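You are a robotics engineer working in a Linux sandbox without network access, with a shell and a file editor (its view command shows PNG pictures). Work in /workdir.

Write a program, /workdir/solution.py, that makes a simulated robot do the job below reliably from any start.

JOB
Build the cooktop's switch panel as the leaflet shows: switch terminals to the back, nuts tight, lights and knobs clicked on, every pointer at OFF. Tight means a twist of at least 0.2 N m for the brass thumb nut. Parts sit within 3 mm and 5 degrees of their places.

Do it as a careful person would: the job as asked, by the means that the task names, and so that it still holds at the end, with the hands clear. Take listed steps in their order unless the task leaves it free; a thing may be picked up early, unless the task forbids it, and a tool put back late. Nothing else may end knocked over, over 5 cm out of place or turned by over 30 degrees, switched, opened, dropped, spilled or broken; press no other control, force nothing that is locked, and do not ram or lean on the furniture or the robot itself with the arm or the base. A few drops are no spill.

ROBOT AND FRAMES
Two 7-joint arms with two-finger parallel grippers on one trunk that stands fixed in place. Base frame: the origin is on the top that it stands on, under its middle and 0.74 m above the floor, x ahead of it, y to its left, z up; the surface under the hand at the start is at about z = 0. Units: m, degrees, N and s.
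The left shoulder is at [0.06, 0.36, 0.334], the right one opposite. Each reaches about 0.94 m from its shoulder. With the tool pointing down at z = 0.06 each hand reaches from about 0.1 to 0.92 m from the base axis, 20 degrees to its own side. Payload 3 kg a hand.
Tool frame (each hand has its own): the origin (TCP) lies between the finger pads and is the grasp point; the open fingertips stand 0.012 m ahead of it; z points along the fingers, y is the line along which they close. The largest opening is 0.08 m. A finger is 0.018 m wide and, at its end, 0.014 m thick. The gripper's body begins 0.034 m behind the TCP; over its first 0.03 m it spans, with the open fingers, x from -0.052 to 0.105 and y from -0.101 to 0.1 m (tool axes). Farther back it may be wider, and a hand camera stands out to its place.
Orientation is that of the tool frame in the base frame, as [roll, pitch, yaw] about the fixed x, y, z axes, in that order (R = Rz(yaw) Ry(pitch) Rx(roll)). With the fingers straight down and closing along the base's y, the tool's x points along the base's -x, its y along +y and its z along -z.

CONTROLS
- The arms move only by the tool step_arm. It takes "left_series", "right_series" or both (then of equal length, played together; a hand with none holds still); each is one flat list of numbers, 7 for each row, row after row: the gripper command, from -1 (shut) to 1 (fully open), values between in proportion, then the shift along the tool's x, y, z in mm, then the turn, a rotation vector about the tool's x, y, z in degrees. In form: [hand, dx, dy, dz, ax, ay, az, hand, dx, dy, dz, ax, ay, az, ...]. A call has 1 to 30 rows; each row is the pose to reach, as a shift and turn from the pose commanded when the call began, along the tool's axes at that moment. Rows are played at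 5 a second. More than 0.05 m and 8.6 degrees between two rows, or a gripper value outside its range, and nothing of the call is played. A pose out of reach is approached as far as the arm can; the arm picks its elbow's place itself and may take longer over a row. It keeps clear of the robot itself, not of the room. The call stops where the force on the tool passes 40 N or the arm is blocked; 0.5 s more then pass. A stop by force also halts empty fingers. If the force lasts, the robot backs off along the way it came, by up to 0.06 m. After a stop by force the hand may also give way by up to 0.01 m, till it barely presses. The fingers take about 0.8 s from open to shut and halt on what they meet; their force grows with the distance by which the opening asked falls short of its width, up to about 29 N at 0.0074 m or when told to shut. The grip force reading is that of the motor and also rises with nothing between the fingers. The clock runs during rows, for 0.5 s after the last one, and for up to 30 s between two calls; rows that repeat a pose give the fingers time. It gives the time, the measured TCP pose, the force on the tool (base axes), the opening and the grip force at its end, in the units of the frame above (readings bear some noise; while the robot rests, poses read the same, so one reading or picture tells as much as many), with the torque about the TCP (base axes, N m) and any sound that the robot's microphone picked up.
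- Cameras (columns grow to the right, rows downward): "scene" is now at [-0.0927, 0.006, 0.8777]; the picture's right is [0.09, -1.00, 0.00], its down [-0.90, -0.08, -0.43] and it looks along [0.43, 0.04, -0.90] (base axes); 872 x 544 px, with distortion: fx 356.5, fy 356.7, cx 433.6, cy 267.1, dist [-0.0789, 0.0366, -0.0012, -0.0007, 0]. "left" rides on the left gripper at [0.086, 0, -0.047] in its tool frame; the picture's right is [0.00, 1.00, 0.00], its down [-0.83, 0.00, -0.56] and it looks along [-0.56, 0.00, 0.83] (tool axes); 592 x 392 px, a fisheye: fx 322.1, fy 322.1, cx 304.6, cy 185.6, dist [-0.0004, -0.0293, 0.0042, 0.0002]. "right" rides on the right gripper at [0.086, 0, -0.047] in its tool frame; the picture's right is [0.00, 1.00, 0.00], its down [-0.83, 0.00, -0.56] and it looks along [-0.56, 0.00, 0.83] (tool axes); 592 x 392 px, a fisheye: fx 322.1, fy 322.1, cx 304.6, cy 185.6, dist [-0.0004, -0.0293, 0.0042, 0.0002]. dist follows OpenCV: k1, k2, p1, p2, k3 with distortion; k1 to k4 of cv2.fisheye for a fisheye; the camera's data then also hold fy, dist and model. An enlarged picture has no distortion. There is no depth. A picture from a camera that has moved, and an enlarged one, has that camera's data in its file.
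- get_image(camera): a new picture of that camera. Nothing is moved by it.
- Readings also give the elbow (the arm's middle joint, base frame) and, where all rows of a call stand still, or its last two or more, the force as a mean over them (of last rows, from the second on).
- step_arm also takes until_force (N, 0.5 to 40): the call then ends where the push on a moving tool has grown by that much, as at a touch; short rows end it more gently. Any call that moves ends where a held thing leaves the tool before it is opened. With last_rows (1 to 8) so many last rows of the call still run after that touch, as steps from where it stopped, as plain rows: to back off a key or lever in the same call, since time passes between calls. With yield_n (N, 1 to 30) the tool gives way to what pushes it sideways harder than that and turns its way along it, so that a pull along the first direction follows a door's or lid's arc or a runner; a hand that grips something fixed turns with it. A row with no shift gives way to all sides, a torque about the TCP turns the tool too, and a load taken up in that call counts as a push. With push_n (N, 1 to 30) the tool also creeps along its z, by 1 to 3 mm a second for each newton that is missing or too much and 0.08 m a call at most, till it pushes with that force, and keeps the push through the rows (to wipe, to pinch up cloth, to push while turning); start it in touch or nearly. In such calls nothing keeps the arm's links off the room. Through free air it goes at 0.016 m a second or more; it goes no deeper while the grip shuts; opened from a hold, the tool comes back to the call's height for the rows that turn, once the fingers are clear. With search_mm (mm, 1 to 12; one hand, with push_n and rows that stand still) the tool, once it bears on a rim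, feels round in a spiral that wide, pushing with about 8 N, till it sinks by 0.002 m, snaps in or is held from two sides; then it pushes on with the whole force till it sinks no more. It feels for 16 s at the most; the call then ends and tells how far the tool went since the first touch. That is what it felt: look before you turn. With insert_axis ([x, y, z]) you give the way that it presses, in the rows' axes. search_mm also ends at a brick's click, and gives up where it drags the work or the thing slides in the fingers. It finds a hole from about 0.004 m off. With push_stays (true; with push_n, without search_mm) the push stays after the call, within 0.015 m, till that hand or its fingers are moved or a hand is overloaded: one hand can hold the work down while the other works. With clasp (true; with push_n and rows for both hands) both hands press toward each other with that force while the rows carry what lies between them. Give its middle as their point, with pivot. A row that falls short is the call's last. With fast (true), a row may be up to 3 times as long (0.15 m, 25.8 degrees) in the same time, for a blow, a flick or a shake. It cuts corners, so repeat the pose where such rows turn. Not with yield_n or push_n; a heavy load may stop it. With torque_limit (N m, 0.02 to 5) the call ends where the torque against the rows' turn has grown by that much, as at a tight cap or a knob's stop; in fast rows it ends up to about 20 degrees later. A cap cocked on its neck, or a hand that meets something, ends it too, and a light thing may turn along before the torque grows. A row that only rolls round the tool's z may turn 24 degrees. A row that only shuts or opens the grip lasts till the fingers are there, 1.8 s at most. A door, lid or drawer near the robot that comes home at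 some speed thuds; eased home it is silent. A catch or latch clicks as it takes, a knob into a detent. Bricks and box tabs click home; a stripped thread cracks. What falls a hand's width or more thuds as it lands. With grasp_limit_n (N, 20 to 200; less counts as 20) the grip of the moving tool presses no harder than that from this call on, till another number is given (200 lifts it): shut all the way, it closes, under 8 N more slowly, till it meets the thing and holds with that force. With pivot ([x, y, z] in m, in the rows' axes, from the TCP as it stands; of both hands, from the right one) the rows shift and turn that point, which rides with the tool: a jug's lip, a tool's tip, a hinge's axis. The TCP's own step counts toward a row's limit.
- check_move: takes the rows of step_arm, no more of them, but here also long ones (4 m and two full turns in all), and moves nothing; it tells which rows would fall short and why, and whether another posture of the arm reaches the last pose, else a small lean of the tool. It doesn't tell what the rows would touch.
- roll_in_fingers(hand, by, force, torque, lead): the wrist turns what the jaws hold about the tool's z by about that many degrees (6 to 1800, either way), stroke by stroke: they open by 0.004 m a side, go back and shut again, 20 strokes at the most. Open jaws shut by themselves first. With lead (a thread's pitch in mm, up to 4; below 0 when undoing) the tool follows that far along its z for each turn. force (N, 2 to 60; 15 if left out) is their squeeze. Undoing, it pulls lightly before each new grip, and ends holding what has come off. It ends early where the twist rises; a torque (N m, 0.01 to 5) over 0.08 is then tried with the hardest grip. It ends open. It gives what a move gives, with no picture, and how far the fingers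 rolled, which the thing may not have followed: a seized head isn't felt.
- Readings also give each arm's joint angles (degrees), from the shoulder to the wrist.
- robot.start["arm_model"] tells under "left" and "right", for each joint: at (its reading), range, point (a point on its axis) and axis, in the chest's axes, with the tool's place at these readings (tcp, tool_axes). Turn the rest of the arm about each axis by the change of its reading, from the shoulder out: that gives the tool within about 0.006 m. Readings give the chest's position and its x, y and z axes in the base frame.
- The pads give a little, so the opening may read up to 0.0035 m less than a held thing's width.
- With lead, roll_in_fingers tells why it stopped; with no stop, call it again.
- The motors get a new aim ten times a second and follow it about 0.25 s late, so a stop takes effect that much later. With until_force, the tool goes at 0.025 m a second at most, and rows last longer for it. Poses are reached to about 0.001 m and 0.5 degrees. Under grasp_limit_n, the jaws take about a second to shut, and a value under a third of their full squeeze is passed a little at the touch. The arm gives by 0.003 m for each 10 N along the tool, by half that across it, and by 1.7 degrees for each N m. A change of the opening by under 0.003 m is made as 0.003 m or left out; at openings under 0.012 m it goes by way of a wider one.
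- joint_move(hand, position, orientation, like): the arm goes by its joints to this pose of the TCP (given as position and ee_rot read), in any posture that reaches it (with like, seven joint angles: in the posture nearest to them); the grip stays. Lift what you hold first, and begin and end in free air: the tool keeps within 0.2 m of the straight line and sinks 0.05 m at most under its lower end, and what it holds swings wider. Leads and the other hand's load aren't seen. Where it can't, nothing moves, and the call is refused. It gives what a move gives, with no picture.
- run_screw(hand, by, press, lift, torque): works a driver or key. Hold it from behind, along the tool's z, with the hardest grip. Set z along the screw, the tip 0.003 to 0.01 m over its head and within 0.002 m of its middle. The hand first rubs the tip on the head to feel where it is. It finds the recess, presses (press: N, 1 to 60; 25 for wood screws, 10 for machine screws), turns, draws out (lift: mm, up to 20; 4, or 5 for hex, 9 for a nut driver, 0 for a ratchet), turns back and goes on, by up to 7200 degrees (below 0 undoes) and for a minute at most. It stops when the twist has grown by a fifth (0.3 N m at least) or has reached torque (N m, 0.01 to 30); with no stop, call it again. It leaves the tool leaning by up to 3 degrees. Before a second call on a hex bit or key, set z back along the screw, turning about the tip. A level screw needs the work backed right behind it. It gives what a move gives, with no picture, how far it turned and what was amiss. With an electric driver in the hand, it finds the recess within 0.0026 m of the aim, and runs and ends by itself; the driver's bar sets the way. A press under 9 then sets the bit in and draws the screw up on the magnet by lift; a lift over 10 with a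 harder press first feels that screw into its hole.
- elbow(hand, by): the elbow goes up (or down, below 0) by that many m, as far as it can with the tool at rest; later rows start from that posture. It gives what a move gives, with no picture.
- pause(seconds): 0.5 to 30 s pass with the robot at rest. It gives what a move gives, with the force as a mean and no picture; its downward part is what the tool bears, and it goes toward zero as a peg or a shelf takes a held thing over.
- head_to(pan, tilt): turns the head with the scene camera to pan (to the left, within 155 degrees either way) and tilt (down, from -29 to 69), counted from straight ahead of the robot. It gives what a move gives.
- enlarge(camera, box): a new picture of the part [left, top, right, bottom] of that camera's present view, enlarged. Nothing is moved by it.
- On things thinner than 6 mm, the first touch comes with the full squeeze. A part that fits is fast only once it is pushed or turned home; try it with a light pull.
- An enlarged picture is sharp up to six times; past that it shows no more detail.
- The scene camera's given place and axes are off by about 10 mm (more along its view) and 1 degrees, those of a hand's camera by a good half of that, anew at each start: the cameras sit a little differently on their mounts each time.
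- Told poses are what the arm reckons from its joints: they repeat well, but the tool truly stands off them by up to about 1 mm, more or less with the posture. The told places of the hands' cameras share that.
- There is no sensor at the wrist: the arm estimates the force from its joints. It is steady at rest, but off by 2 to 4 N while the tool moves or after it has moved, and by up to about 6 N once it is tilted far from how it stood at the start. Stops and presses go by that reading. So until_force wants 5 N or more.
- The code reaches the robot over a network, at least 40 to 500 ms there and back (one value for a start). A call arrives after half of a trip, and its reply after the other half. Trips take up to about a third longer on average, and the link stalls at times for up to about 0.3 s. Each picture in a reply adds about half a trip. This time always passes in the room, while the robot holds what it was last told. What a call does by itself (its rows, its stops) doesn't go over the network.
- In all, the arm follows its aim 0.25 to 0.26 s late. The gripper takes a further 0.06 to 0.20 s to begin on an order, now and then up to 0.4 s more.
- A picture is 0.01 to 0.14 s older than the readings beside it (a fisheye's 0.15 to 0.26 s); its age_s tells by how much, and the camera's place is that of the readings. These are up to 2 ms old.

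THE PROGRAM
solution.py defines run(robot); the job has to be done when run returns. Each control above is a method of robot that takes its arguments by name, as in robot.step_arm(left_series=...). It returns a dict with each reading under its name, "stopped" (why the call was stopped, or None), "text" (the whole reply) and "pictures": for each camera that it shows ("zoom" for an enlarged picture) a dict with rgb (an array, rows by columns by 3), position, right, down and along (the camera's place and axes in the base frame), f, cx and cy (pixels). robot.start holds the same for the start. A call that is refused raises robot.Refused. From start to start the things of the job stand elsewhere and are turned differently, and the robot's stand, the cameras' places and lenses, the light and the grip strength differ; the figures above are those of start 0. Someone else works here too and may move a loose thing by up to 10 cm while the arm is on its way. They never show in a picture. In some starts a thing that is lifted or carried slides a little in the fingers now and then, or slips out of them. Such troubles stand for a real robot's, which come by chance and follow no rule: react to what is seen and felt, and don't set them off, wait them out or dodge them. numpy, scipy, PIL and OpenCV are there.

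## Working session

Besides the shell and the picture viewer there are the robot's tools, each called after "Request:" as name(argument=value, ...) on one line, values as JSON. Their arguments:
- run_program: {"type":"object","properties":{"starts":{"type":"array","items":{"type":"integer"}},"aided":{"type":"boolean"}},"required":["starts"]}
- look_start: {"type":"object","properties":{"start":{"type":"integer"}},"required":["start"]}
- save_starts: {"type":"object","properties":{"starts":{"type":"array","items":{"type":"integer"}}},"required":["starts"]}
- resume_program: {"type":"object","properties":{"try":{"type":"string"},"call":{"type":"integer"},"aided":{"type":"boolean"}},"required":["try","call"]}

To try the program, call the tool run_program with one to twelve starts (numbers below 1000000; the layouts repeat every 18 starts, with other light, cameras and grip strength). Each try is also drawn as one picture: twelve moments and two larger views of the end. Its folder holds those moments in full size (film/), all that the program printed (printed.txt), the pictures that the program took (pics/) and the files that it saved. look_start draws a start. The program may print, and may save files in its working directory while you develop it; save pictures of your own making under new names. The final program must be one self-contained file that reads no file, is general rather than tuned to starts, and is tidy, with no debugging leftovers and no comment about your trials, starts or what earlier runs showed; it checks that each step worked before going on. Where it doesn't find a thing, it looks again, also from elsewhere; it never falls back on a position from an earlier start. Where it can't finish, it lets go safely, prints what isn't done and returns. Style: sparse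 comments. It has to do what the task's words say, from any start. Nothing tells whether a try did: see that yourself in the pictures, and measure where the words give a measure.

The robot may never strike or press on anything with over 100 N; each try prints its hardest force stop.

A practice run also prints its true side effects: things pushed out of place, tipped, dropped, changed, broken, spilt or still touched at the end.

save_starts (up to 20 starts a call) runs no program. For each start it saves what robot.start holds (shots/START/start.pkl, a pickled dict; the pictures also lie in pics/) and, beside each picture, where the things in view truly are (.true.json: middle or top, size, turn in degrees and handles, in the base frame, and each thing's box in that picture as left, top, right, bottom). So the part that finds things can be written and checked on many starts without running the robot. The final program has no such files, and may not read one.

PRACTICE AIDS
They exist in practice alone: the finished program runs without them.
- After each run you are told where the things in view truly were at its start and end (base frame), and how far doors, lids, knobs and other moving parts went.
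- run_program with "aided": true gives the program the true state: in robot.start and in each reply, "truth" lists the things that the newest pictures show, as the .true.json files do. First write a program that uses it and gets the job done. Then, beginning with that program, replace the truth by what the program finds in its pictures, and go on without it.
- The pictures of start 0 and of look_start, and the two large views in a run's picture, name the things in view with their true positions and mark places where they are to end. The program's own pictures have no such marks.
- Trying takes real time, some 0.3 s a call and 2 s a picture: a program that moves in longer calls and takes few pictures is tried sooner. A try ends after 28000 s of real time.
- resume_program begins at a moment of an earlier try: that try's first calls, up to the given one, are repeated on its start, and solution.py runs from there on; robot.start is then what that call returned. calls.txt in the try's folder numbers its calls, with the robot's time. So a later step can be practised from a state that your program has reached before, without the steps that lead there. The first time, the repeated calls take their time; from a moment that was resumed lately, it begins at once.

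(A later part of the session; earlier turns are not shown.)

```bash
cd /workdir; cat dev/parts.py dev/plan.py
```

```text
from core import *


# ------------------------------------------------------------------- parts

class Solid:
    """A convex prism; without height it is a marking."""

    def __init__(self, corners, low, top, pose=np.eye(4)):
        self.corners, self.low, self.top, self.pose = np.array(corners, float), low, top, pose
        self.sides = np.roll(self.corners, -1, 0) - self.corners
        self.normals = self.sides[:, ::-1] * [1, -1] / norm(self.sides, axis=1)[:, None]

    def moved(self, pose):
        return Solid(self.corners, self.low, self.top, pose @ self.pose)

    def rim(self, step, trim=0.0):
        """Points along the outline, and the side that each lies on."""
        lengths = norm(self.sides, axis=1)
        counts = np.clip(np.round(lengths / step), 1, 60).astype(int)
        side = np.repeat(np.arange(len(counts)), counts)
        share = np.concatenate([(np.arange(n) + 0.5) / n for n in counts])
        share = 0.5 + (share - 0.5) * np.maximum(1 - 2 * trim / lengths[side], 0)
        return self.corners[side] + share[:, None] * self.sides[side], side

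    def cloud(self):
        rim = self.corners[::2] if len(self.corners) > 4 else np.vstack([self.corners, self.rim(9)[0]])
        middle = rim.mean(0)
        rings = np.linspace(1, 0, int(np.ptp(rim, axis=0).min() / 20) + 1, endpoint=False)
        points = [raised(middle + share * (rim - middle), self.top) for share in rings[1:]]
        points += [raised(rim, z) for z in np.linspace(self.top, self.low, int((self.top - self.low + 6) / 10) + 1)]
        return carry(self.pose, np.vstack(points))

    def edges(self, eye):
        """Points on the edges that face an eye, and their directions."""
        eye = carry(inv(self.pose), eye)
        facing = ((eye[:2] - self.corners) * self.normals).sum(1) > 0
        rim, side = self.rim(2, 1.5)
        ways = raised(self.normals[side, ::-1] * [-1, 1], 0)
        points = [raised(rim, self.top)]
        if self.top - self.low > 2:
            heights = np.arange(self.low + 1.5, self.top - 1, 1.5)
            upright = [np.r_[c, z] for c in self.corners[facing != np.roll(facing, 1)] for z in heights]
            points += [raised(rim, self.low), np.reshape(upright, (-1, 3))]
            ways = np.vstack([ways, ways, np.tile([0, 0, 1], (len(upright), 1))])
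        return carry(self.pose, np.vstack(points)), ways @ self.pose[:3, :3].T

    def hides(self, eye, points, grown=-0.15):
        back = inv(self.pose)
        eye, points = carry(back, eye), carry(back, points)
        normals = np.vstack([raised(self.normals, 0), [[0, 0, 1], [0, 0, -1]]])
        limits = np.r_[(self.normals * self.corners).sum(1), self.top, -self.low] + grown
        rate = (points - eye) @ normals.T + 1e-9
        reach = (limits - normals @ eye) / rate
        enter, leave = np.where(rate < 0, reach, 0).max(1), np.where(rate > 0, reach, 1).min(1)
        return enter < np.minimum(leave, 1)


def raised(points, z):
    return np.c_[points[:, :2], np.full(len(points), z)]


def box(xs, ys, zs):
    return Solid([(xs[0], ys[0]), (xs[1], ys[0]), (xs[1], ys[1]), (xs[0], ys[1])], *zs)


def drum(radius, zs, x=0.0, y=0.0):
    return Solid(circle(radius * 1.005, 0, x, y, 32)[:, :2], *zs)


def discs(radii, z, x=0.0, y=0.0, count=12):
    return np.vstack([circle(radius, z, x, y, count) for radius in radii])


def around(xs, ys, step):
    return raised(box(xs, ys, (0, 0)).rim(step)[0], 0)


def area(xs, ys, z, step):
    return lattice(xs, ys, (z, z), step)


class Grasp:
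    """The pads' lowest bumps at a point of the part; fits: it can be mounted from this grasp."""

    def __init__(self, point, width, fits, yaw, lean, offset, room):
        self.width, self.fits, self.opening = width, fits, width + room
        self.cost = abs(lean) + 3 * abs(offset) + 2 * (16 - room) + 3 * abs(point[0])
        self.pose = (shift(*point) @ turn("z", yaw) @ shift(offset) @ DOWN @ turn("y", lean)
                     @ shift(5.5 * np.sign(lean), 0, -8.4))


def holds(point, width, fits, yaws, leans=(0,), offsets=(0,)):
    return [Grasp(point, width, fits, *how) for how in itertools.product(yaws, leans, offsets, (16, 7))]


class Kind:
    """A sort of part as it rests, with its frame under its middle.

    looks: patches of (colour, weight, points) by which it is found; the first is the most striking.
    body: the frame by which it is mounted.
    """

    def __init__(self, name, solids, looks=(), grasps=(), symmetric=False, body=np.eye(4)):
        self.name, self.solids, self.looks, self.symmetric, self.body = name, solids, looks, symmetric, body
        self.grasps = sorted(grasps, key=lambda grasp: grasp.cost)
        self.cloud = np.vstack([solid.cloud() for solid in solids if solid.top > solid.low])
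        low, high = self.cloud.min(0), self.cloud.max(0)
        self.middle, self.half, self.height = (low + high)[:2] / 2, (high - low)[:2] / 2, high[2]


ANY_YAW = range(0, 360, 30)
BOTH_WAYS = (0, 180)
LEANS = (0, -15, 15, -25, 30, -35, 45)
SEATS, POSTS, LAMPS = (99, 33, -33, -99), (152, -152), {"red": 66, "orange": -66}
TERMINALS = (-13.5, -4.5, 4.5, 13.5)

SWITCH = Kind(
    "switch",
    [box((-22, 22), (-20, 20), (0, 23.6)), box((-19, 19), (-17, 17), (24, 25.6)), drum(4.8, (25.6, 31)),
     drum(3, (32, 51))] + [box((22, 31), (y - 3, y + 3), (16.9, 17.7)) for y in TERMINALS],
    [("grey", 1, np.vstack([around((-16, 16), (-14, 14), 4), around((-11, 11), (-10, 10), 5)]) + [0, 0, 25.6]),
     ("solid", 1, around((-20.5, 20.5), (-18.5, 18.5), 4) + [0, 0, 24]),
     ("bench", 1.5, np.vstack([area((-25, -25), (-20, 20), 0, 5), area((-22, 22), (-23, -23), 0, 5),
                               area((-22, 22), (23, 23), 0, 5)])),
     ("brass", 0.1, np.array([(x, y, 17.7) for x in (26, 28, 30) for y in TERMINALS]))],
    holds((0, 0, 15), 40, True, BOTH_WAYS, LEANS) + holds((0, 0, 40), 6, False, ANY_YAW, LEANS))
PLATE = Kind(
    "plate",
    [box((-29, 29), (-170, 170), (0, 3))] + [drum(5.7, (3, 3), 0, y) for y in SEATS]
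    + [drum(3.5, (3, 3), 0, y) for y in POSTS] + [drum(r, (3, 3), 17, y) for y in LAMPS.values() for r in (4.2, 9)],
    [("red", 0.3, discs([8], 3, 17, 66)), ("grey", 2, around((-25, 25), (-165, 165), 16) + [0, 0, 3]),
     ("bench", 2, around((-34, 34), (-176, 176), 16))],
    [grasp for z in (-3.5, 1.5, 4.4) for grasp in holds((0, 0, z), 58, True, (90, 270), offsets=(0, -8, 8, -16, 16))])
NUT = Kind(
    "nut", [drum(12.4, (4, 15)), drum(7, (0, 4)), drum(3.3, (15, 15))],
    [("brass", 1, discs([6.5, 10], 15)), ("bench", 1.5, discs([16], 0, count=24))],
    holds((0, 0, 7), 25, True, ANY_YAW) + holds((0, 0, 7), 25, False, ANY_YAW, LEANS[1:], (0, -5, 5)), True)
RING = Kind(
    "ring", [drum(21, (0, 8.3)), drum(5.5, (9, 9))],
    [("black", 1.5, discs([9, 14, 18.5], 9)), ("bench", 1.5, discs([24.5], 0, count=24))],
    holds((0, 0, 5.6), 42, True, ANY_YAW)
    + holds((0, 0, 6.2), 42, False, range(0, 360, 15), LEANS[1:], (0, -6, 6, -11, 11)), True)
KNOB = Kind(
    "knob", [drum(18.5, (0, 5.5)), box((-17.5, 17.5), (-5, 5), (8, 23.7)), box((4, 16), (-1.5, 1.5), (24, 24))],
    [("grey", 0.7, discs([9, 13, 16.5], 7)), ("bench", 1.5, discs([22], 0, count=24)),
     ("red", 0.4, area((6, 14), (0, 0), 24, 2)), ("grey", 0.3, area((-14, 1), (-2.5, 2.5), 24, 5))],
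    holds((0, 0, 15), 10, True, BOTH_WAYS) + holds((0, 0, 16), 10, False, BOTH_WAYS, LEANS[1:], (0, -8, 8))
    + holds((0, 0, 5), 37, False, ANY_YAW))
LIGHT = Kind(
    "light", [drum(6.5, (0, 10)), drum(4, (-13.5, 0))],
    [("lamp", 1.5, discs([1.5, 4.5], 10.5, count=8)), ("bench", 1.5, discs([10], 0))],
    holds((0, 0, 5.6), 13, True, ANY_YAW), True)
LYING = shift(5.25, 0, 6.5) @ turn("y", -90)
LYING_LIGHT = Kind(
    "light", [solid.moved(LYING) for solid in LIGHT.solids],
    [("lamp", 1, area((-3.5, 3.5), (-4, 4), 8, 3)), ("grey", 0.7, area((8, 17), (-2, 2), 7, 3)),
     ("bench", 1, around((-9, 23), (-10, 10), 4))],
    holds((0, 0, 6.5), 13, True, [180], [46]) + holds((0, 0, 6.3), 13, False, BOTH_WAYS, LEANS)
    + holds((7, 0, 5.6), 24.5, False, (90, 270)), True, LYING)
PANEL = Kind(
    "panel",
    [box((-36, 36), (-175, 175), (13, 14.5))] + [box((-17, 17), (y - 17, y + 17), (15.3, 15.3)) for y in SEATS]
    + [box((-50, 50), (-194.5, 194.5), (10, 11.5))]
    + [solid for y in POSTS for solid in (drum(8.4, (14.5, 41.7), 0, y), drum(3, (41.7, 56.5), 0, y))],
    [("brown", 1, area((-12, 12), (87, 111), 15, 8)), ("brown", 1, area((-12, 12), (-45, -21), 15, 8)),
     ("grey", 2, around((-31, 31), (-170, 170), 16) + [0, 0, 14.5]),
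     ("grey", 1, area((-28, 28), (168, 168), 14.5, 7)), ("grey", 1, area((-28, 28), (-168, -168), 14.5, 7)),
     ("wood", 2, around((-43, 43), (-185, 185), 16) + [0, 0, 11.5])])
HOLDER = Kind(
    "holder", [box((-18, 18), (-40, 40), (0, 20))] + [drum(5, (20, 20), 0, y) for y in (-22, 22)],
    [("hole", 1, discs([2.5], 20, 0, 22, 6)), ("hole", 1, discs([2.5], 20, 0, -22, 6)),
     ("wood", 3, around((-14, 14), (-36, 36), 8) + [0, 0, 20])])
REST = Kind("plate rest", [box((-35, 35), (y - 6, y + 6), (0, 16)) for y in (-123, 123)]
            + [box((-8, 8), (-131, 131), (0, 10))])
SHEET = turn("y", 29 - 90)
LEAFLET = Kind(
    "leaflet", [box((0, 303), (-210, 210), (-1, 0)).moved(SHEET)],
    [("grey", 2, carry(SHEET, area((5, 125), (-204, 204), 0, 30))),
     ("wood", 2, area((-5, -5), (-200, 200), 0, 15)),
     ("wood", 1, np.vstack([carry(SHEET, area((0, 30), (y, y), 0, 10)) for y in (-217, 217)]))])


class Part:
    def __init__(self, kind, pose, colour="", score=1.0, fixed=False):
        self.kind, self.pose, self.colour, self.score, self.fixed = kind, pose, colour, score, fixed

    @property
    def spot(self):
        return self.pose[:2, 3]

    @property
    def name(self):
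        return f"{self.colour} {self.kind.name}".strip()

    @property
    def solids(self):
        return [solid.moved(self.pose) for solid in self.kind.solids]
from parts import *


# ---------------------------------------------------------------- planning

PARKED = np.array([-75.0, -12, 0, 108, 0, 72, 0])
STOWED = np.array([-10.0, -62, 0, 132, 0, 120, 0])

# In the panel's frame: the work area, the wall and the neighbouring work places, the scrap tray.
WORK_X, WORK_Y = (-340, 440), (-600, 480)
ROOM = np.vstack([lattice((495, 495), (-1500, 1500), (0, 900), 30)]
                 + [lattice(xs, ys, zs, 30) for ys in ((680, 1500), (-1500, -680))
                    for xs, zs in (((-300, 230), (40, 40)), ((230, 230), (0, 320)), ((230, 495), (320, 320)))])
TRAY = area((-80, 190), (485, 620), 32, 10)


class Way:
    """How an arm gets down to a pose: the posture to hover in, and the poses from there on."""

    def __init__(self, arm, cost, joints, poses):
        self.arm, self.cost, self.joints, self.poses = arm, cost, joints, poses


def cheapest(ways):
    return min((way for way in ways if way), key=lambda way: way.cost, default=None)


class Planner(Motion):
    def __init__(self, robot):
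        super().__init__(robot)
        self.parts = []
        self.clutter = np.zeros((0, 3))
        self.barred = []

    def furnish(self, panel, leaflet):
        sheet = leaflet @ SHEET
        self.walls = cKDTree(np.vstack([carry(panel, ROOM), carry(sheet, area((0, 303), (-210, 210), 0, 15))]))
        self.clutter = np.vstack([carry(panel, TRAY), carry(sheet, area((-4, 220), (-216, 216), 6, 8))])

    def cloud(self, without=None):
        return np.vstack([self.clutter] + [carry(p.pose, p.kind.cloud) for p in self.parts if p is not without])

    def parking(self, arm, spot):
        """A rest posture, with the shoulder's housing turned aside from work nearby."""
        towards = spot[:2] - arm.shoulder[:2]
        if norm(towards) > 260:
            return arm.joints if arm.parked else PARKED
        first = np.clip(-arm.outward * heading(towards), -60, 75)
        if arm.parked and abs(arm.joints[0] - first) < 25:
            return arm.joints
        return np.r_[first, -12, PARKED[0] - first, PARKED[3:]]

    def enter(self, way):
        """Takes an arm to the start of its way; a way that fails is not offered again."""
        other = self.other(way.arm)
        rest = self.parking(other, way.poses[-1][:3, 3])
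        try:
            if rest is not other.joints:
                if self.slack(other, rest[None])[0] < 0:
                    self.travel(way.arm, PARKED)
                self.travel(other, rest)
                other.parked = True
            self.travel(way.arm, way.joints, way.poses[0])
            if len(way.poses) > 1 and not self.reachable(way.arm, way.poses[1:]):
                raise Refusal(f"the {way.arm.side} arm would fall short")
        except Refusal:
            self.barred.append(way)
            raise

    def way_along(self, arm, poses, cost=0):
        if any(way.arm is arm and max(apart(way.poses[0], poses[0])) < 6 for way in self.barred):
            return None
        found = self.postures(arm, poses, self.parking(self.other(arm), poses[-1][:3, 3]))
        return found and Way(arm, found[0] + cost + 20 * arm.parked, found[1], poses)

    @staticmethod
    def hand_clear(poses, opening, cloud):
        low, high, margin = hand_boxes(opening)
        corners = np.array([c for pair in zip(low, high) for c in itertools.product(*zip(*pair))])
        if carry(poses[-1], corners)[:, 2].min() < 0.7:
            return False
        cloud = cloud[norm(cloud[:, :2] - poses[-1][:2, 3], axis=1) < 220]
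        for a, b in zip(poses[::-1], poses[-2::-1]):
            for pose in [a] + between(a, b, 4)[:-1]:
                points = carry(inv(pose), cloud)
                points = points[(abs(points - [26, 0, -44]) < [84, 107, 60]).all(1)][:, None]
                if (norm(np.maximum(np.maximum(low - points, points - high), 0), axis=2) < margin).any():
                    return False
        return True

    def way_to(self, arm, tool, opening, cloud, rise=30):
        """From above, or slanting in where the robot's own body is in the way."""
        if norm(tool[:3, 3] - arm.shoulder) > 960:
            return None
        lift = max(TRAVEL_FLOOR + 8 - arm.lowest(tool), rise + 10)
        outward = min((tool[:2, 3] - c for c in [a.shoulder[:2] for a in self.arms] + [np.zeros(2)]), key=norm)
        options = [(0, rise, 0)]
        if norm(outward) < 260:
            options += [(70, rise, 15)] + ([(90, 12, 30)] if tool[2, 3] < 32 else [])
        for away, near, penalty in options:
            poses = [shift(*(outward / norm(outward) * away), lift) @ tool, shift(z=near) @ tool, tool]
            way = self.hand_clear(poses, opening, cloud) and self.way_along(arm, poses, penalty)
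            if way:
                return way
        return None
```

```bash
cd /workdir; cat dev/view.py dev/sight.py
```

```text
from plan import *


# ---------------------------------------------------------------- pictures

def ramp(values, low, high):
    return np.clip((values - low) / (high - low), 0, 1)


def best_of(score, centre, spread, count=600, rounds=4, enough=0.0):
    """Random search for the highest score, narrowing round by round."""
    random = np.random.default_rng(0)
    for i in range(rounds):
        trials = centre + np.multiply(spread, 0.4 ** i) * random.uniform(-1, 1, (count, len(centre)))
        trials[0] = centre
        values = score(trials)
        centre = trials[values.argmax()]
        if values.max() < enough:
            break
    return centre, values.max()


class View:
    """A picture and the camera that took it; screens are solids in the way."""

    def __init__(self, picture, screens=()):
        self.rgb, self.screens = picture["rgb"], list(screens)
        self.size = np.array(self.rgb.shape[1::-1])
        self.focus = np.array([picture["f"], picture.get("fy", picture["f"])])
        self.centre = np.array([picture["cx"], picture["cy"]])
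        self.model, self.dist = picture.get("model"), picture.get("dist")
        axes = Rotation.from_matrix(np.stack([picture[k] for k in ("right", "down", "along")], 1)).as_matrix()
        self.told = self.pose = pose_of(np.array(picture["position"]) * 1000, axes)
        self.smooth = cv2.GaussianBlur(self.rgb.astype(np.float32), (0, 0), 0.9)

    def project(self, points, pose=None):
        p = carry(inv(self.pose if pose is None else pose), points)
        x = p[..., :2] / np.maximum(p[..., 2:], 1)
        if self.model == "fisheye":
            r = norm(x, axis=-1, keepdims=True) + 1e-9
            t = np.arctan(r)
            x = x / r * t * np.polyval([*self.dist[::-1], 1], t * t)
        elif self.model == "radial":
            x = x * np.polyval([self.dist[1], self.dist[0], 1], (x * x).sum(-1, keepdims=True))
        return x * self.focus + self.centre

    def shows(self, pixels, margin=2):
        return ((pixels > margin) & (pixels < self.size - 1 - margin)).all(-1)

    def hidden(self, points):
        return np.any([np.zeros(len(points))] + [s.hides(self.pose[:3, 3], points, 1) for s in self.screens], 0)

    def sample(self, image, points):
        """An image's values at a table of points; NaN outside it."""
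        pixels = self.project(points).astype(np.float32)
        return cv2.remap(image, pixels, None, cv2.INTER_LINEAR, borderValue=np.nan)

    def colours(self):
        """How much each pixel is of each colour, judged against the bench's wood."""
        red, green, blue = np.log(self.smooth + 6).transpose(2, 0, 1)
        a, b = red - green, green - blue
        woody = (a > 0.12) & (a < 0.45) & (b > 0.3) & (b < 0.85)
        a0, b0 = (float(np.median(np.r_[c[woody], [usual] * 3000])) for c, usual in ((a, 0.27), (b, 0.55)))
        a, b = a - a0, b - b0
        wood = ramp(np.hypot((a - 0.3 * b) / 0.12, b / 0.33), 1.3, 0.7)
        small = cv2.resize(np.dstack([wood * green, wood + 1e-4]), None, fx=0.1, fy=0.1, interpolation=cv2.INTER_AREA)
        small = cv2.GaussianBlur(small, (0, 0), 5)
        light = green - cv2.resize(small[..., 0] / small[..., 1], tuple(self.size))
        red = ramp(a - 0.45 * b, 0.15, 0.4)
        grey = ramp(b, -0.15, -0.35) * (1 - red)
        brass = ramp(b, 0.15, 0.42)
        dark = ramp(light, -0.35, -0.75)
        lamp = np.maximum(ramp(a - 0.45 * b, 0.4, 0.7), brass * ramp(a, 0.15, 0.3))
        return {"wood": wood, "solid": 1 - wood, "grey": grey * ramp(light, -1.1, -0.7), "red": red, "lamp": lamp,
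                "brass": brass * ramp(a, 0.35, 0.2), "brown": ramp(a - 0.45 * b, 0.1, 0.22),
                "black": (0.5 + 0.5 * dark) * ramp(b, -0.1, -0.3) * (1 - red), "hole": np.maximum(dark, lamp)}

    def share(self, colour, points):
        return np.nan_to_num(self.sample(self.colours[colour], points[None])).mean()

    def tint(self, points):
        """The typical colour at points, as logarithms."""
        pixels = np.clip(self.project(points), 0, self.size - 1).astype(int)
        return np.log(np.median(self.smooth[pixels[:, 1], pixels[:, 0]], 0) + 6)

    def likeness(self, kind, places, z):
        """How well places (x, y, yaw) of a kind of part match the picture."""
        axes, origins = spin("z", places[:, 2]).transpose(0, 2, 1), raised(places, z)[:, None]
        score = 1
        for colour, weight, points in kind.looks:
            points = points @ axes + origins
            if colour == "bench":
                top = points + [0, 0, min(kind.height, 24)]
                values = np.fmax(self.sample(self.colours["wood"], points), self.sample(self.colours["wood"], top))
            else:
                values = self.sample(self.colours[colour], points)
            seen = np.maximum(np.isfinite(values).sum(1), 0.6 * values.shape[1])
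            score = score * (0.02 + 0.98 * np.nansum(values, 1) / seen) ** weight
        return score

    def find(self, kind, xs, ys, z=0.0):
        """The likely poses of a kind of part within a part of the bench, with their scores."""
        colour, _, key = kind.looks[0]
        middle = key.mean(0)
        radius = norm(key - middle, axis=1).max() + 2
        grid = np.stack(np.meshgrid(np.arange(*xs, 2.0), np.arange(*ys, 2.0), [z + middle[2]]), -1)[:, :, 0]
        plan = np.nan_to_num(self.sample(self.colours[colour], grid))
        blobs = cv2.GaussianBlur(plan, (0, 0), radius / 3.2) - cv2.GaussianBlur(plan, (0, 0), radius)
        peaks = (blobs > 0.05) & (blobs == cv2.dilate(blobs, np.ones((7, 7))))
        found = []
        for peak in grid[peaks][np.argsort(-blobs[peaks])[:25]]:
            def places(trials):
                return np.c_[trials[:, :2] - (spin("z", trials[:, 2]) @ middle)[:, :2], trials[:, 2]]

            best, score = best_of(lambda trials: self.likeness(kind, places(trials), z), raised(peak[None], 0)[0],
                                  (radius / 3 + 1, radius / 3 + 1, 180), enough=0.08)
            x, y, yaw = places(best[None])[0]
            if not self.hidden(peak[None])[0]:
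                found.append((score, shift(x, y, z) @ turn("z", yaw)))
        return sorted(found, key=lambda hit: -hit[0])

    def outline(self, kind, pose):
        """The visible edges of a part: points in its frame, their pixels, normals and pixels per mm."""
        eye = carry(inv(pose), self.pose[:3, 3])
        points, ways = (np.vstack(e) for e in zip(*(solid.edges(eye) for solid in kind.solids)))
        world = carry(pose, points)
        pixels = self.project(world)
        along = self.project(carry(pose, points + 0.1 * ways)) - pixels
        seen = self.shows(pixels, 6) & ~self.hidden(world)
        for solid in kind.solids:
            seen &= ~solid.hides(eye, points)
        normals = along[:, ::-1] * [1, -1] / (norm(along, axis=1)[:, None] + 1e-9)
        scale = self.focus[0] / carry(inv(self.pose), world)[:, 2]
        return points[seen], pixels[seen], normals[seen], scale[seen]

    def contrast(self, pixels, normals, steps, count):
        """The strength of an edge at so many steps to each side of each pixel."""
        across = np.arange(-count - 2, count + 3)[:, None] * (normals * steps[:, None])[:, None]
        values = cv2.remap(self.smooth, (pixels[:, None] + across).astype(np.float32), None, cv2.INTER_LINEAR,
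                           borderMode=cv2.BORDER_REPLICATE)
        change = values[:, 4:] - values[:, :-4]
        return norm(change - 0.6 * change.mean(2, keepdims=True), axis=2)

    def trace(self, kind, pose, reach=0.6):
        """The picture's edges next to a part's: its points, the pixels found, normals, weights and share found."""
        points, pixels, normals, scale = self.outline(kind, pose)
        if len(points) < 12:
            return points, pixels, normals, 0 * scale, 0.0
        steps = np.maximum(scale * reach / 6, 0.4)
        strength = self.contrast(pixels, normals, steps, 6)
        peak, top = strength.argmax(1), strength.max(1)
        mass = np.maximum(strength - 0.6 * top[:, None], 0) * (abs(np.arange(13) - peak[:, None]) < 4) + 1e-9
        offsets = mass @ np.arange(-6, 7) / mass.sum(1)
        good = (abs(peak - 6) < 6) & (top > 4)
        found = pixels + (offsets * steps)[:, None] * normals
        return points, found, normals, good / (steps * 6), np.mean(good & (abs(offsets) < 3.5))

    def misfit(self, traced, pose, camera=None):
        points, found, normals, weights, _ = traced
        return ((self.project(carry(pose, points), camera) - found) * normals).sum(1) * weights

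    def fit(self, kind, pose, freedom, frame=None):
        """Moves a pose, within a twist about frame, till the part's edges match; gives the share that do."""
        freedom = np.array(freedom, float)
        frame = pose if frame is None else frame

        def moved(v):
            return frame @ twist(v * freedom) @ inv(frame) @ pose

        v = np.zeros(6)
        for spread in (1, 0.3):
            points, pixels, normals, scale = self.outline(kind, moved(v))
            if len(points) < 12:
                return pose, 0.0
            rates = np.array([((self.project(carry(moved(v + 0.01 * e), points)) - pixels) * normals).sum(1) * 100
                              for e in np.eye(6)])
            steps = np.maximum(scale * 0.12, 0.5)
            count = int(min(np.max(abs(rates).sum(0) * spread / steps), 150)) + 8
            strength = self.contrast(pixels, normals, steps, count)
            strength = cv2.GaussianBlur(strength / (strength + 12), (0, 1), 1 + count / 20)

            def score(trials):
                index = np.clip(np.round(trials @ rates / steps).astype(int) + count, 0, 2 * count)
                return strength[np.arange(len(points)), index].mean(1)

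            v = v + best_of(score, np.zeros(6), spread * (freedom > 0), 2500)[0]
        for _ in range(2):
            traced = self.trace(kind, moved(v))
            v = least_squares(lambda w: np.r_[self.misfit(traced, moved(w)), 0.3 * w], v,
                              loss="cauchy", f_scale=0.3).x
        return moved(v), self.trace(kind, moved(v))[4]
from view import *


# ----------------------------------------------------------------- looking

NEEDED = {"brown switch": 2, "white switch": 2, "plate": 1, "nut": 2, "red light": 1, "orange light": 1,
          "ring": 4, "knob": 4}
LOOSE = [(SWITCH, 0), (PLATE, 16), (NUT, 0), (RING, 0), (KNOB, 0), (LYING_LIGHT, 0), (HOLDER, 0)]
HOLES = [shift(0, y, 20) for y in (-22, 22)]


def leeway(kind, length, angle):
    """A twist within the plane that a part rests on."""
    round_ = kind.symmetric and kind is not LYING_LIGHT
    return length, length, 0, 0, 0, 0 if round_ else min(angle, 100 * length / np.ptp(kind.cloud[:, 1]))


def overlap(a, b):
    return any((abs(carry(inv(p.pose), q.pose[:3, 3])[:2] - p.kind.middle) < p.kind.half + 5).all()
               for p, q in ((a, b), (b, a))) and {a.kind, b.kind} not in ({HOLDER, LIGHT}, {PLATE, REST})


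def recognise(view, kind, pose):
    """The part that a likely pose shows, fitted to its edges."""
    pose, support = view.fit(kind, pose, leeway(kind, 3, 10))
    place = np.array([[*pose[:2, 3], heading(pose[:3, 0]) + yaw] for yaw in (0, 90, 180, 270)])
    scores = view.likeness(kind, place, pose[2, 3])
    if kind is SWITCH:
        fits = [view.fit(kind, pose @ turn("z", yaw), leeway(kind, 1.5, 3)) for yaw in (0, 90, 180, 270)]
        best = np.argmax(scores * [share for _, share in fits])
        (pose, support), scores = fits[best], scores[best:]
    if not leeway(kind, 1, 1)[5]:
        pose = shift(*pose[:3, 3])
    part = Part(kind, pose, score=np.sqrt(scores[0]) * support)
    if kind is SWITCH:
        housing = np.vstack([kind.looks[1][2]] + [around((-22, 22), (-20, 20), 4) + [0, 0, z] for z in (8, 14, 20)])
        housing = housing[~np.any([s.hides(carry(inv(pose), view.pose[:3, 3]), housing) for s in kind.solids], 0)]
        tint = view.tint(carry(pose, housing)) - view.tint(carry(pose, around((-40, 40), (-40, 40), 4)))
        part.colour = "white" if tint @ (-2, 2, 1) > 0.1 else "brown"
    elif kind in (LIGHT, LYING_LIGHT):
        part.colour = "red" if view.share("red", carry(pose, kind.looks[0][2])) > 0.5 else "orange"
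    return part


class Sight(Planner):
    """Keeps track of where the parts are."""

    def __init__(self, robot):
        super().__init__(robot)
        self.lenses, self.mounts, self.panels = {}, {}, {}
        self.errors = {camera: np.zeros(6) for camera in ("scene", "left", "right")}
        self.panel = self.leaflet = None

    def picture(self, camera):
        self.lenses[camera] = view = View(self.call("get_image", camera=camera)["pictures"][camera])
        view.pose = view.told @ twist(self.errors[camera])
        return view

    def look(self, arm, point, radii, screens=()):
        """An enlarged picture of a box around a point, from an arm's camera or else the head's."""
        camera = arm.side if arm else "scene"
        lens = self.lenses.get(camera) or self.picture(camera)
        if arm:
            lens.told = arm.pose @ self.mounts.setdefault(camera, inv(arm.pose) @ lens.told)
            screens = [*screens] + [box(*zip(low, high)).moved(arm.pose)
                                    for low, high, _ in zip(*hand_boxes(arm.gap))][:6]
        corners = point + np.multiply(radii, list(itertools.product((-1, 0, 1), repeat=3)))
        pixels = np.clip(lens.project(corners, lens.told @ twist(self.errors[camera])), 0, lens.size)
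        if np.ptp(pixels, axis=0).min() < 20:
            raise Trouble("what is to be looked at is out of view")
        frame = np.r_[pixels.min(0), pixels.max(0)].astype(int).tolist()
        view = View(self.call("enlarge", camera=camera, box=frame)["pictures"]["zoom"], screens)
        view.pose = view.told @ twist(self.errors[camera])
        return view

    def blocked(self, eye, points, postures):
        """Which points the robot's own body hides from an eye."""
        balls = np.vstack([POLE[:8, 1:]] + [np.c_[arm.balls(joints), arm.body[:, 4]][arm.body[:, 0] < 7]
                                           for arm, joints in zip(self.arms, postures)])
        ways, to_balls = points - eye, balls[:, :3] - eye
        along = np.clip(ways @ to_balls.T / (ways ** 2).sum(1)[:, None], 0, 1)
        return (norm(along[..., None] * ways[:, None] - to_balls, axis=2) < balls[:, 3] + 8).any(1)

    def vantage(self, arms, point, distance, yaws=range(0, 360, 45)):
        """The easiest way to point a hand at a point from a distance."""
        for leans in ((10,), (-10, 30), (45,)):
            ways = []
            for arm, yaw, lean in itertools.product(arms, yaws, leans):
                tool = shift(*point) @ turn("z", yaw) @ DOWN @ turn("y", lean) @ shift(z=-distance)
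                way = arm.lowest(tool) > TRAVEL_FLOOR and self.way_along(arm, [tool])
                if way:
                    postures = [way.joints if a is arm else self.parking(a, tool[:3, 3]) for a in self.arms]
                    if not self.blocked(carry(tool, (86, 0, -47)), np.array([point]), postures)[0]:
                        way.cost += 0.15 * abs(way.joints - arm.joints).max()
                        ways.append(way)
            if ways:
                return cheapest(ways)
        return None

    def correct(self, camera, sightings, pose, doubt):
        """Fits a camera's place on its mount, and the pose of what it saw, to traced edges."""
        def misfit(v):
            moved = pose @ shift(*v[6:8]) @ turn("z", v[8])
            return np.concatenate([v / doubt] + [view.misfit(traced, moved, view.told @ twist(v[:6]))
                                                 * 8 / np.sqrt(len(traced[0])) for view, traced in sightings])

        v = least_squares(misfit, np.r_[self.errors[camera], 0, 0, 0]).x
        self.errors[camera] = v[:6]
        return pose @ shift(*v[6:8]) @ turn("z", v[8])

    def calibrate(self, arm, part):
        """Finds how the hand's camera sits by looking at a part from several sides; gives the part's pose."""
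        pose, sightings = part.pose, []
        radii = np.r_[part.kind.half + 25, 20]
        for yaw in sorted(range(0, 360, 45), key=lambda yaw: (yaw + 45) % 360):
            count = len(sightings)
            aside = (0, 1, -1)[count % 3] * 0.3 * part.kind.half[1]
            way = self.vantage([arm], carry(pose, (0, aside, 15)), (110, 190)[count % 2] if count else 270, [yaw])
            try:
                if not way:
                    continue
                self.enter(way)
                view = self.look(arm, pose[:3, 3], np.minimum(radii, 110) if count else radii + 45)
            except Trouble:
                continue
            seen = pose
            if not count:
                hits = view.find(part.kind, *((c - 210, c + 210) for c in pose[:2, 3]), pose[2, 3])
                seen = next((hit for score, hit in hits if score > 0.1 and apart(hit, pose)[0] < 90), pose)
            seen, _ = view.fit(part.kind, seen, np.add(leeway(part.kind, 9, 6), (0, 0, 9, 0, 0, 0)))
            seen, support = view.fit(part.kind, seen, (1.5, 1.5, 1.5, 1, 1, 1))
            if support > 0.45:
                sightings.append((view, view.trace(part.kind, seen)))
                if not count:
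                    pose = shift(*seen[:2, 3], pose[2, 3]) @ turn("z", heading(seen[:3, 0]))
                pose = self.correct(arm.side, sightings, pose, [6, 6, 6, 0.6, 0.6, 0.6, 99, 99, 99])
        return pose if len(sightings) > 2 else None

    def prepare(self, arm, part=None):
        """Calibrates an arm's camera before its first use: on the panel if it gets there, else on a part."""
        if arm.side in self.panels:
            return
        seen = self.calibrate(arm, self.panel)
        if seen is None and (part is None or self.calibrate(arm, part) is None):
            raise Trouble(f"the {arm.side} camera could not be calibrated")
        self.panels[arm.side] = self.panel.pose if seen is None else seen

    def stow(self):
        for arm in sorted(self.arms, key=lambda arm: arm.parked):
            self.travel(arm, STOWED)

    def find_panel(self):
        self.stow()
        for pan, tilt in ((-10, 62), (-35, 60), (20, 64), (-10, 50)):
            self.call("head_to", pan=pan, tilt=tilt)
            hits = self.picture("scene").find(PANEL, (0, 700), (-1000, 1000))
            if hits and hits[0][0] > 0.06:
                view = self.look(None, hits[0][1][:3, 3], (130, 230, 20))
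                pose, support = view.fit(PANEL, hits[0][1], leeway(PANEL, 5, 2))
                if support > 0.4:
                    self.panel = Part(PANEL, pose, fixed=True)
                    self.parts.append(self.panel)
                    return view.trace(PANEL, pose), view
        raise Trouble("the panel was not found")

    def find_leaflet(self, view):
        view.pose = view.told @ twist(self.errors["scene"])
        guess = np.r_[carry(self.panel.pose, (260, 0, 0))[:2], heading(self.panel.pose[:3, 0])]
        (x, y, yaw), _ = best_of(lambda places: view.likeness(LEAFLET, places, 0), guess, (130, 190, 20), 6000, 5)
        self.leaflet = view.fit(LEAFLET, shift(x, y) @ turn("z", yaw), leeway(LEAFLET, 8, 2))[0]
        self.furnish(self.panel.pose, self.leaflet)

    def orient(self):
        """Finds the panel, and by it how the head's camera sits."""
        traced, view = self.find_panel()
        self.find_leaflet(self.lenses["scene"])
        tiles = self.tiles()
        arms = sorted(self.arms, key=lambda arm: abs(norm(self.panel.spot - arm.shoulder[:2]) - 480))
        self.prepare(arms[0])
        self.panel.pose = self.panels[arms[0].side]
        if norm(self.panel.spot - arms[1].shoulder[:2]) < 780:
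            with contextlib.suppress(Trouble):
                self.prepare(arms[1])
        self.correct("scene", [(view, traced)], self.panel.pose, [10, 10, 12, 1, 1, 0.6, 0.2, 0.2, 0.05])
        self.find_leaflet(self.lenses["scene"])
        return self.survey(tiles)

    def tiles(self):
        centres = carry(self.panel.pose, [(x, y, 0) for y in (0, 330, -400) for x in (190, -130)])
        return [(self.look(None, centre, (225, 230, 10)), centre) for centre in centres]

    def survey(self, tiles):
        """Notes what the head's pictures show; gives the spots of the bench that they leave unseen."""
        for view, centre in tiles:
            view.pose = view.told @ twist(self.errors["scene"])
            self.note(view, centre, 260)
        spots = self.spots()
        hidden = [self.blocked(view.pose[:3, 3], spots + step, [STOWED] * 2) for step in circle(25, 0, count=4)]
        return spots[np.any(hidden, 0)]

    def spots(self):
        spots = carry(self.panel.pose, area(WORK_X, WORK_Y, 0, 30))
        return spots[np.min([norm(spots[:, :2] - arm.shoulder[:2], axis=1) for arm in self.arms], 0) > 105]

    def on_bench(self, part):
        x, y, _ = carry(inv(self.panel.pose), part.pose[:3, 3])
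        depth, side, _ = carry(inv(self.leaflet), part.pose[:3, 3])
        return (WORK_X[0] - 60 < x < WORK_X[1] + 50 and WORK_Y[0] < y < WORK_Y[1] + 80
                and (depth < 0 or abs(side) > 210))

    def note(self, view, centre, radius):
        """Updates the list of parts from a picture; gives those that it shows."""
        xs, ys = ((c - radius, c + radius) for c in centre[:2])
        hits = [(kind, Part(kind, pose)) for kind, z in LOOSE + [(PLATE, 0)] * bool(view.screens)
                for score, pose in view.find(kind, xs, ys, z) if score > 0.2]
        seen = [recognise(view, kind, hit.pose) for kind, hit in hits
                if self.on_bench(hit) and not any(p.fixed and overlap(p, hit) for p in self.parts)]
        for holder in [p for p in seen + self.parts if p.kind is HOLDER and p.score > 0.35]:
            for hole in (holder.pose @ hole for hole in HOLES):
                if view.share("lamp", carry(hole, LIGHT.looks[0][2])) > 0.4:
                    seen.append(recognise(view, LIGHT, hole))
        shown = []
        for part in sorted(seen, key=lambda part: -part.score):
            if part.score < 0.35 or any(overlap(part, other) for other in shown):
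                continue
            rivals = [other for other in self.parts if overlap(part, other)]
            same = next((other for other in rivals if other.kind is part.kind), None)
            if same and (view.screens or part.score > same.score):
                same.pose, same.colour, same.score = part.pose, part.colour, part.score
            elif not same and all(part.score > other.score for other in rivals):
                self.parts = [other for other in self.parts if other not in rivals] + [part]
                same = part
            shown += [same] if same else []
        self.parts = [part for part in self.parts if part.fixed or part in shown or not self.gone(view, part)]
        return shown

    def gone(self, view, part):
        """Whether a hand's picture shows bare bench in place of a part."""
        points = carry(part.pose, part.kind.looks[0][2])
        return (view.screens and part.kind is not HOLDER and view.shows(view.project(points), 20).all()
                and not view.hidden(points).any() and view.share("wood", points) > 0.7)

    def count(self, name):
        return sum(part.name == name for part in self.parts)

    def sweep(self, spots, enough, views):
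        """Looks at spots of the bench with the hands' cameras till enough is found."""
        for _ in range(views):
            if enough() or not len(spots):
                break
            near = norm(spots[:, None] - spots, axis=2) < 130
            point = spots[near.sum(1).argmax()]
            done = norm(spots - point, axis=1) < 45
            way = self.vantage(self.arms, point, 240, self.random.uniform(0, 45) + np.arange(0, 360, 45))
            try:
                if way:
                    self.enter(way)
                    view = self.look(way.arm, point, (150, 150, 10))
                    self.note(view, point, 220)
                    around_ = [spots + step for step in circle(25, 10, count=4)]
                    done |= (norm(spots - point, axis=1) < 190) & np.all(
                        [view.shows(view.project(s)) & ~view.hidden(s)
                         & ~self.blocked(view.pose[:3, 3], s, [arm.joints for arm in self.arms]) for s in around_], 0)
            except Trouble as trouble:
                print(f"A look failed: {trouble}.")
            spots = spots[~done]

    def search(self, name, last_seen):
        """Looks for a part: where it was last seen, then from the head, then all over from the hands."""
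        def found():
            return any(part.name == name and not part.fixed for part in self.parts)

        spots = self.spots()
        if last_seen is not None:
            self.sweep(spots[norm(spots[:, :2] - last_seen, axis=1) < 140], found, 3)
        if not found():
            self.stow()
            self.sweep(self.survey(self.tiles()), found, 8)
            self.sweep(spots, found, 25)
        return found()
```

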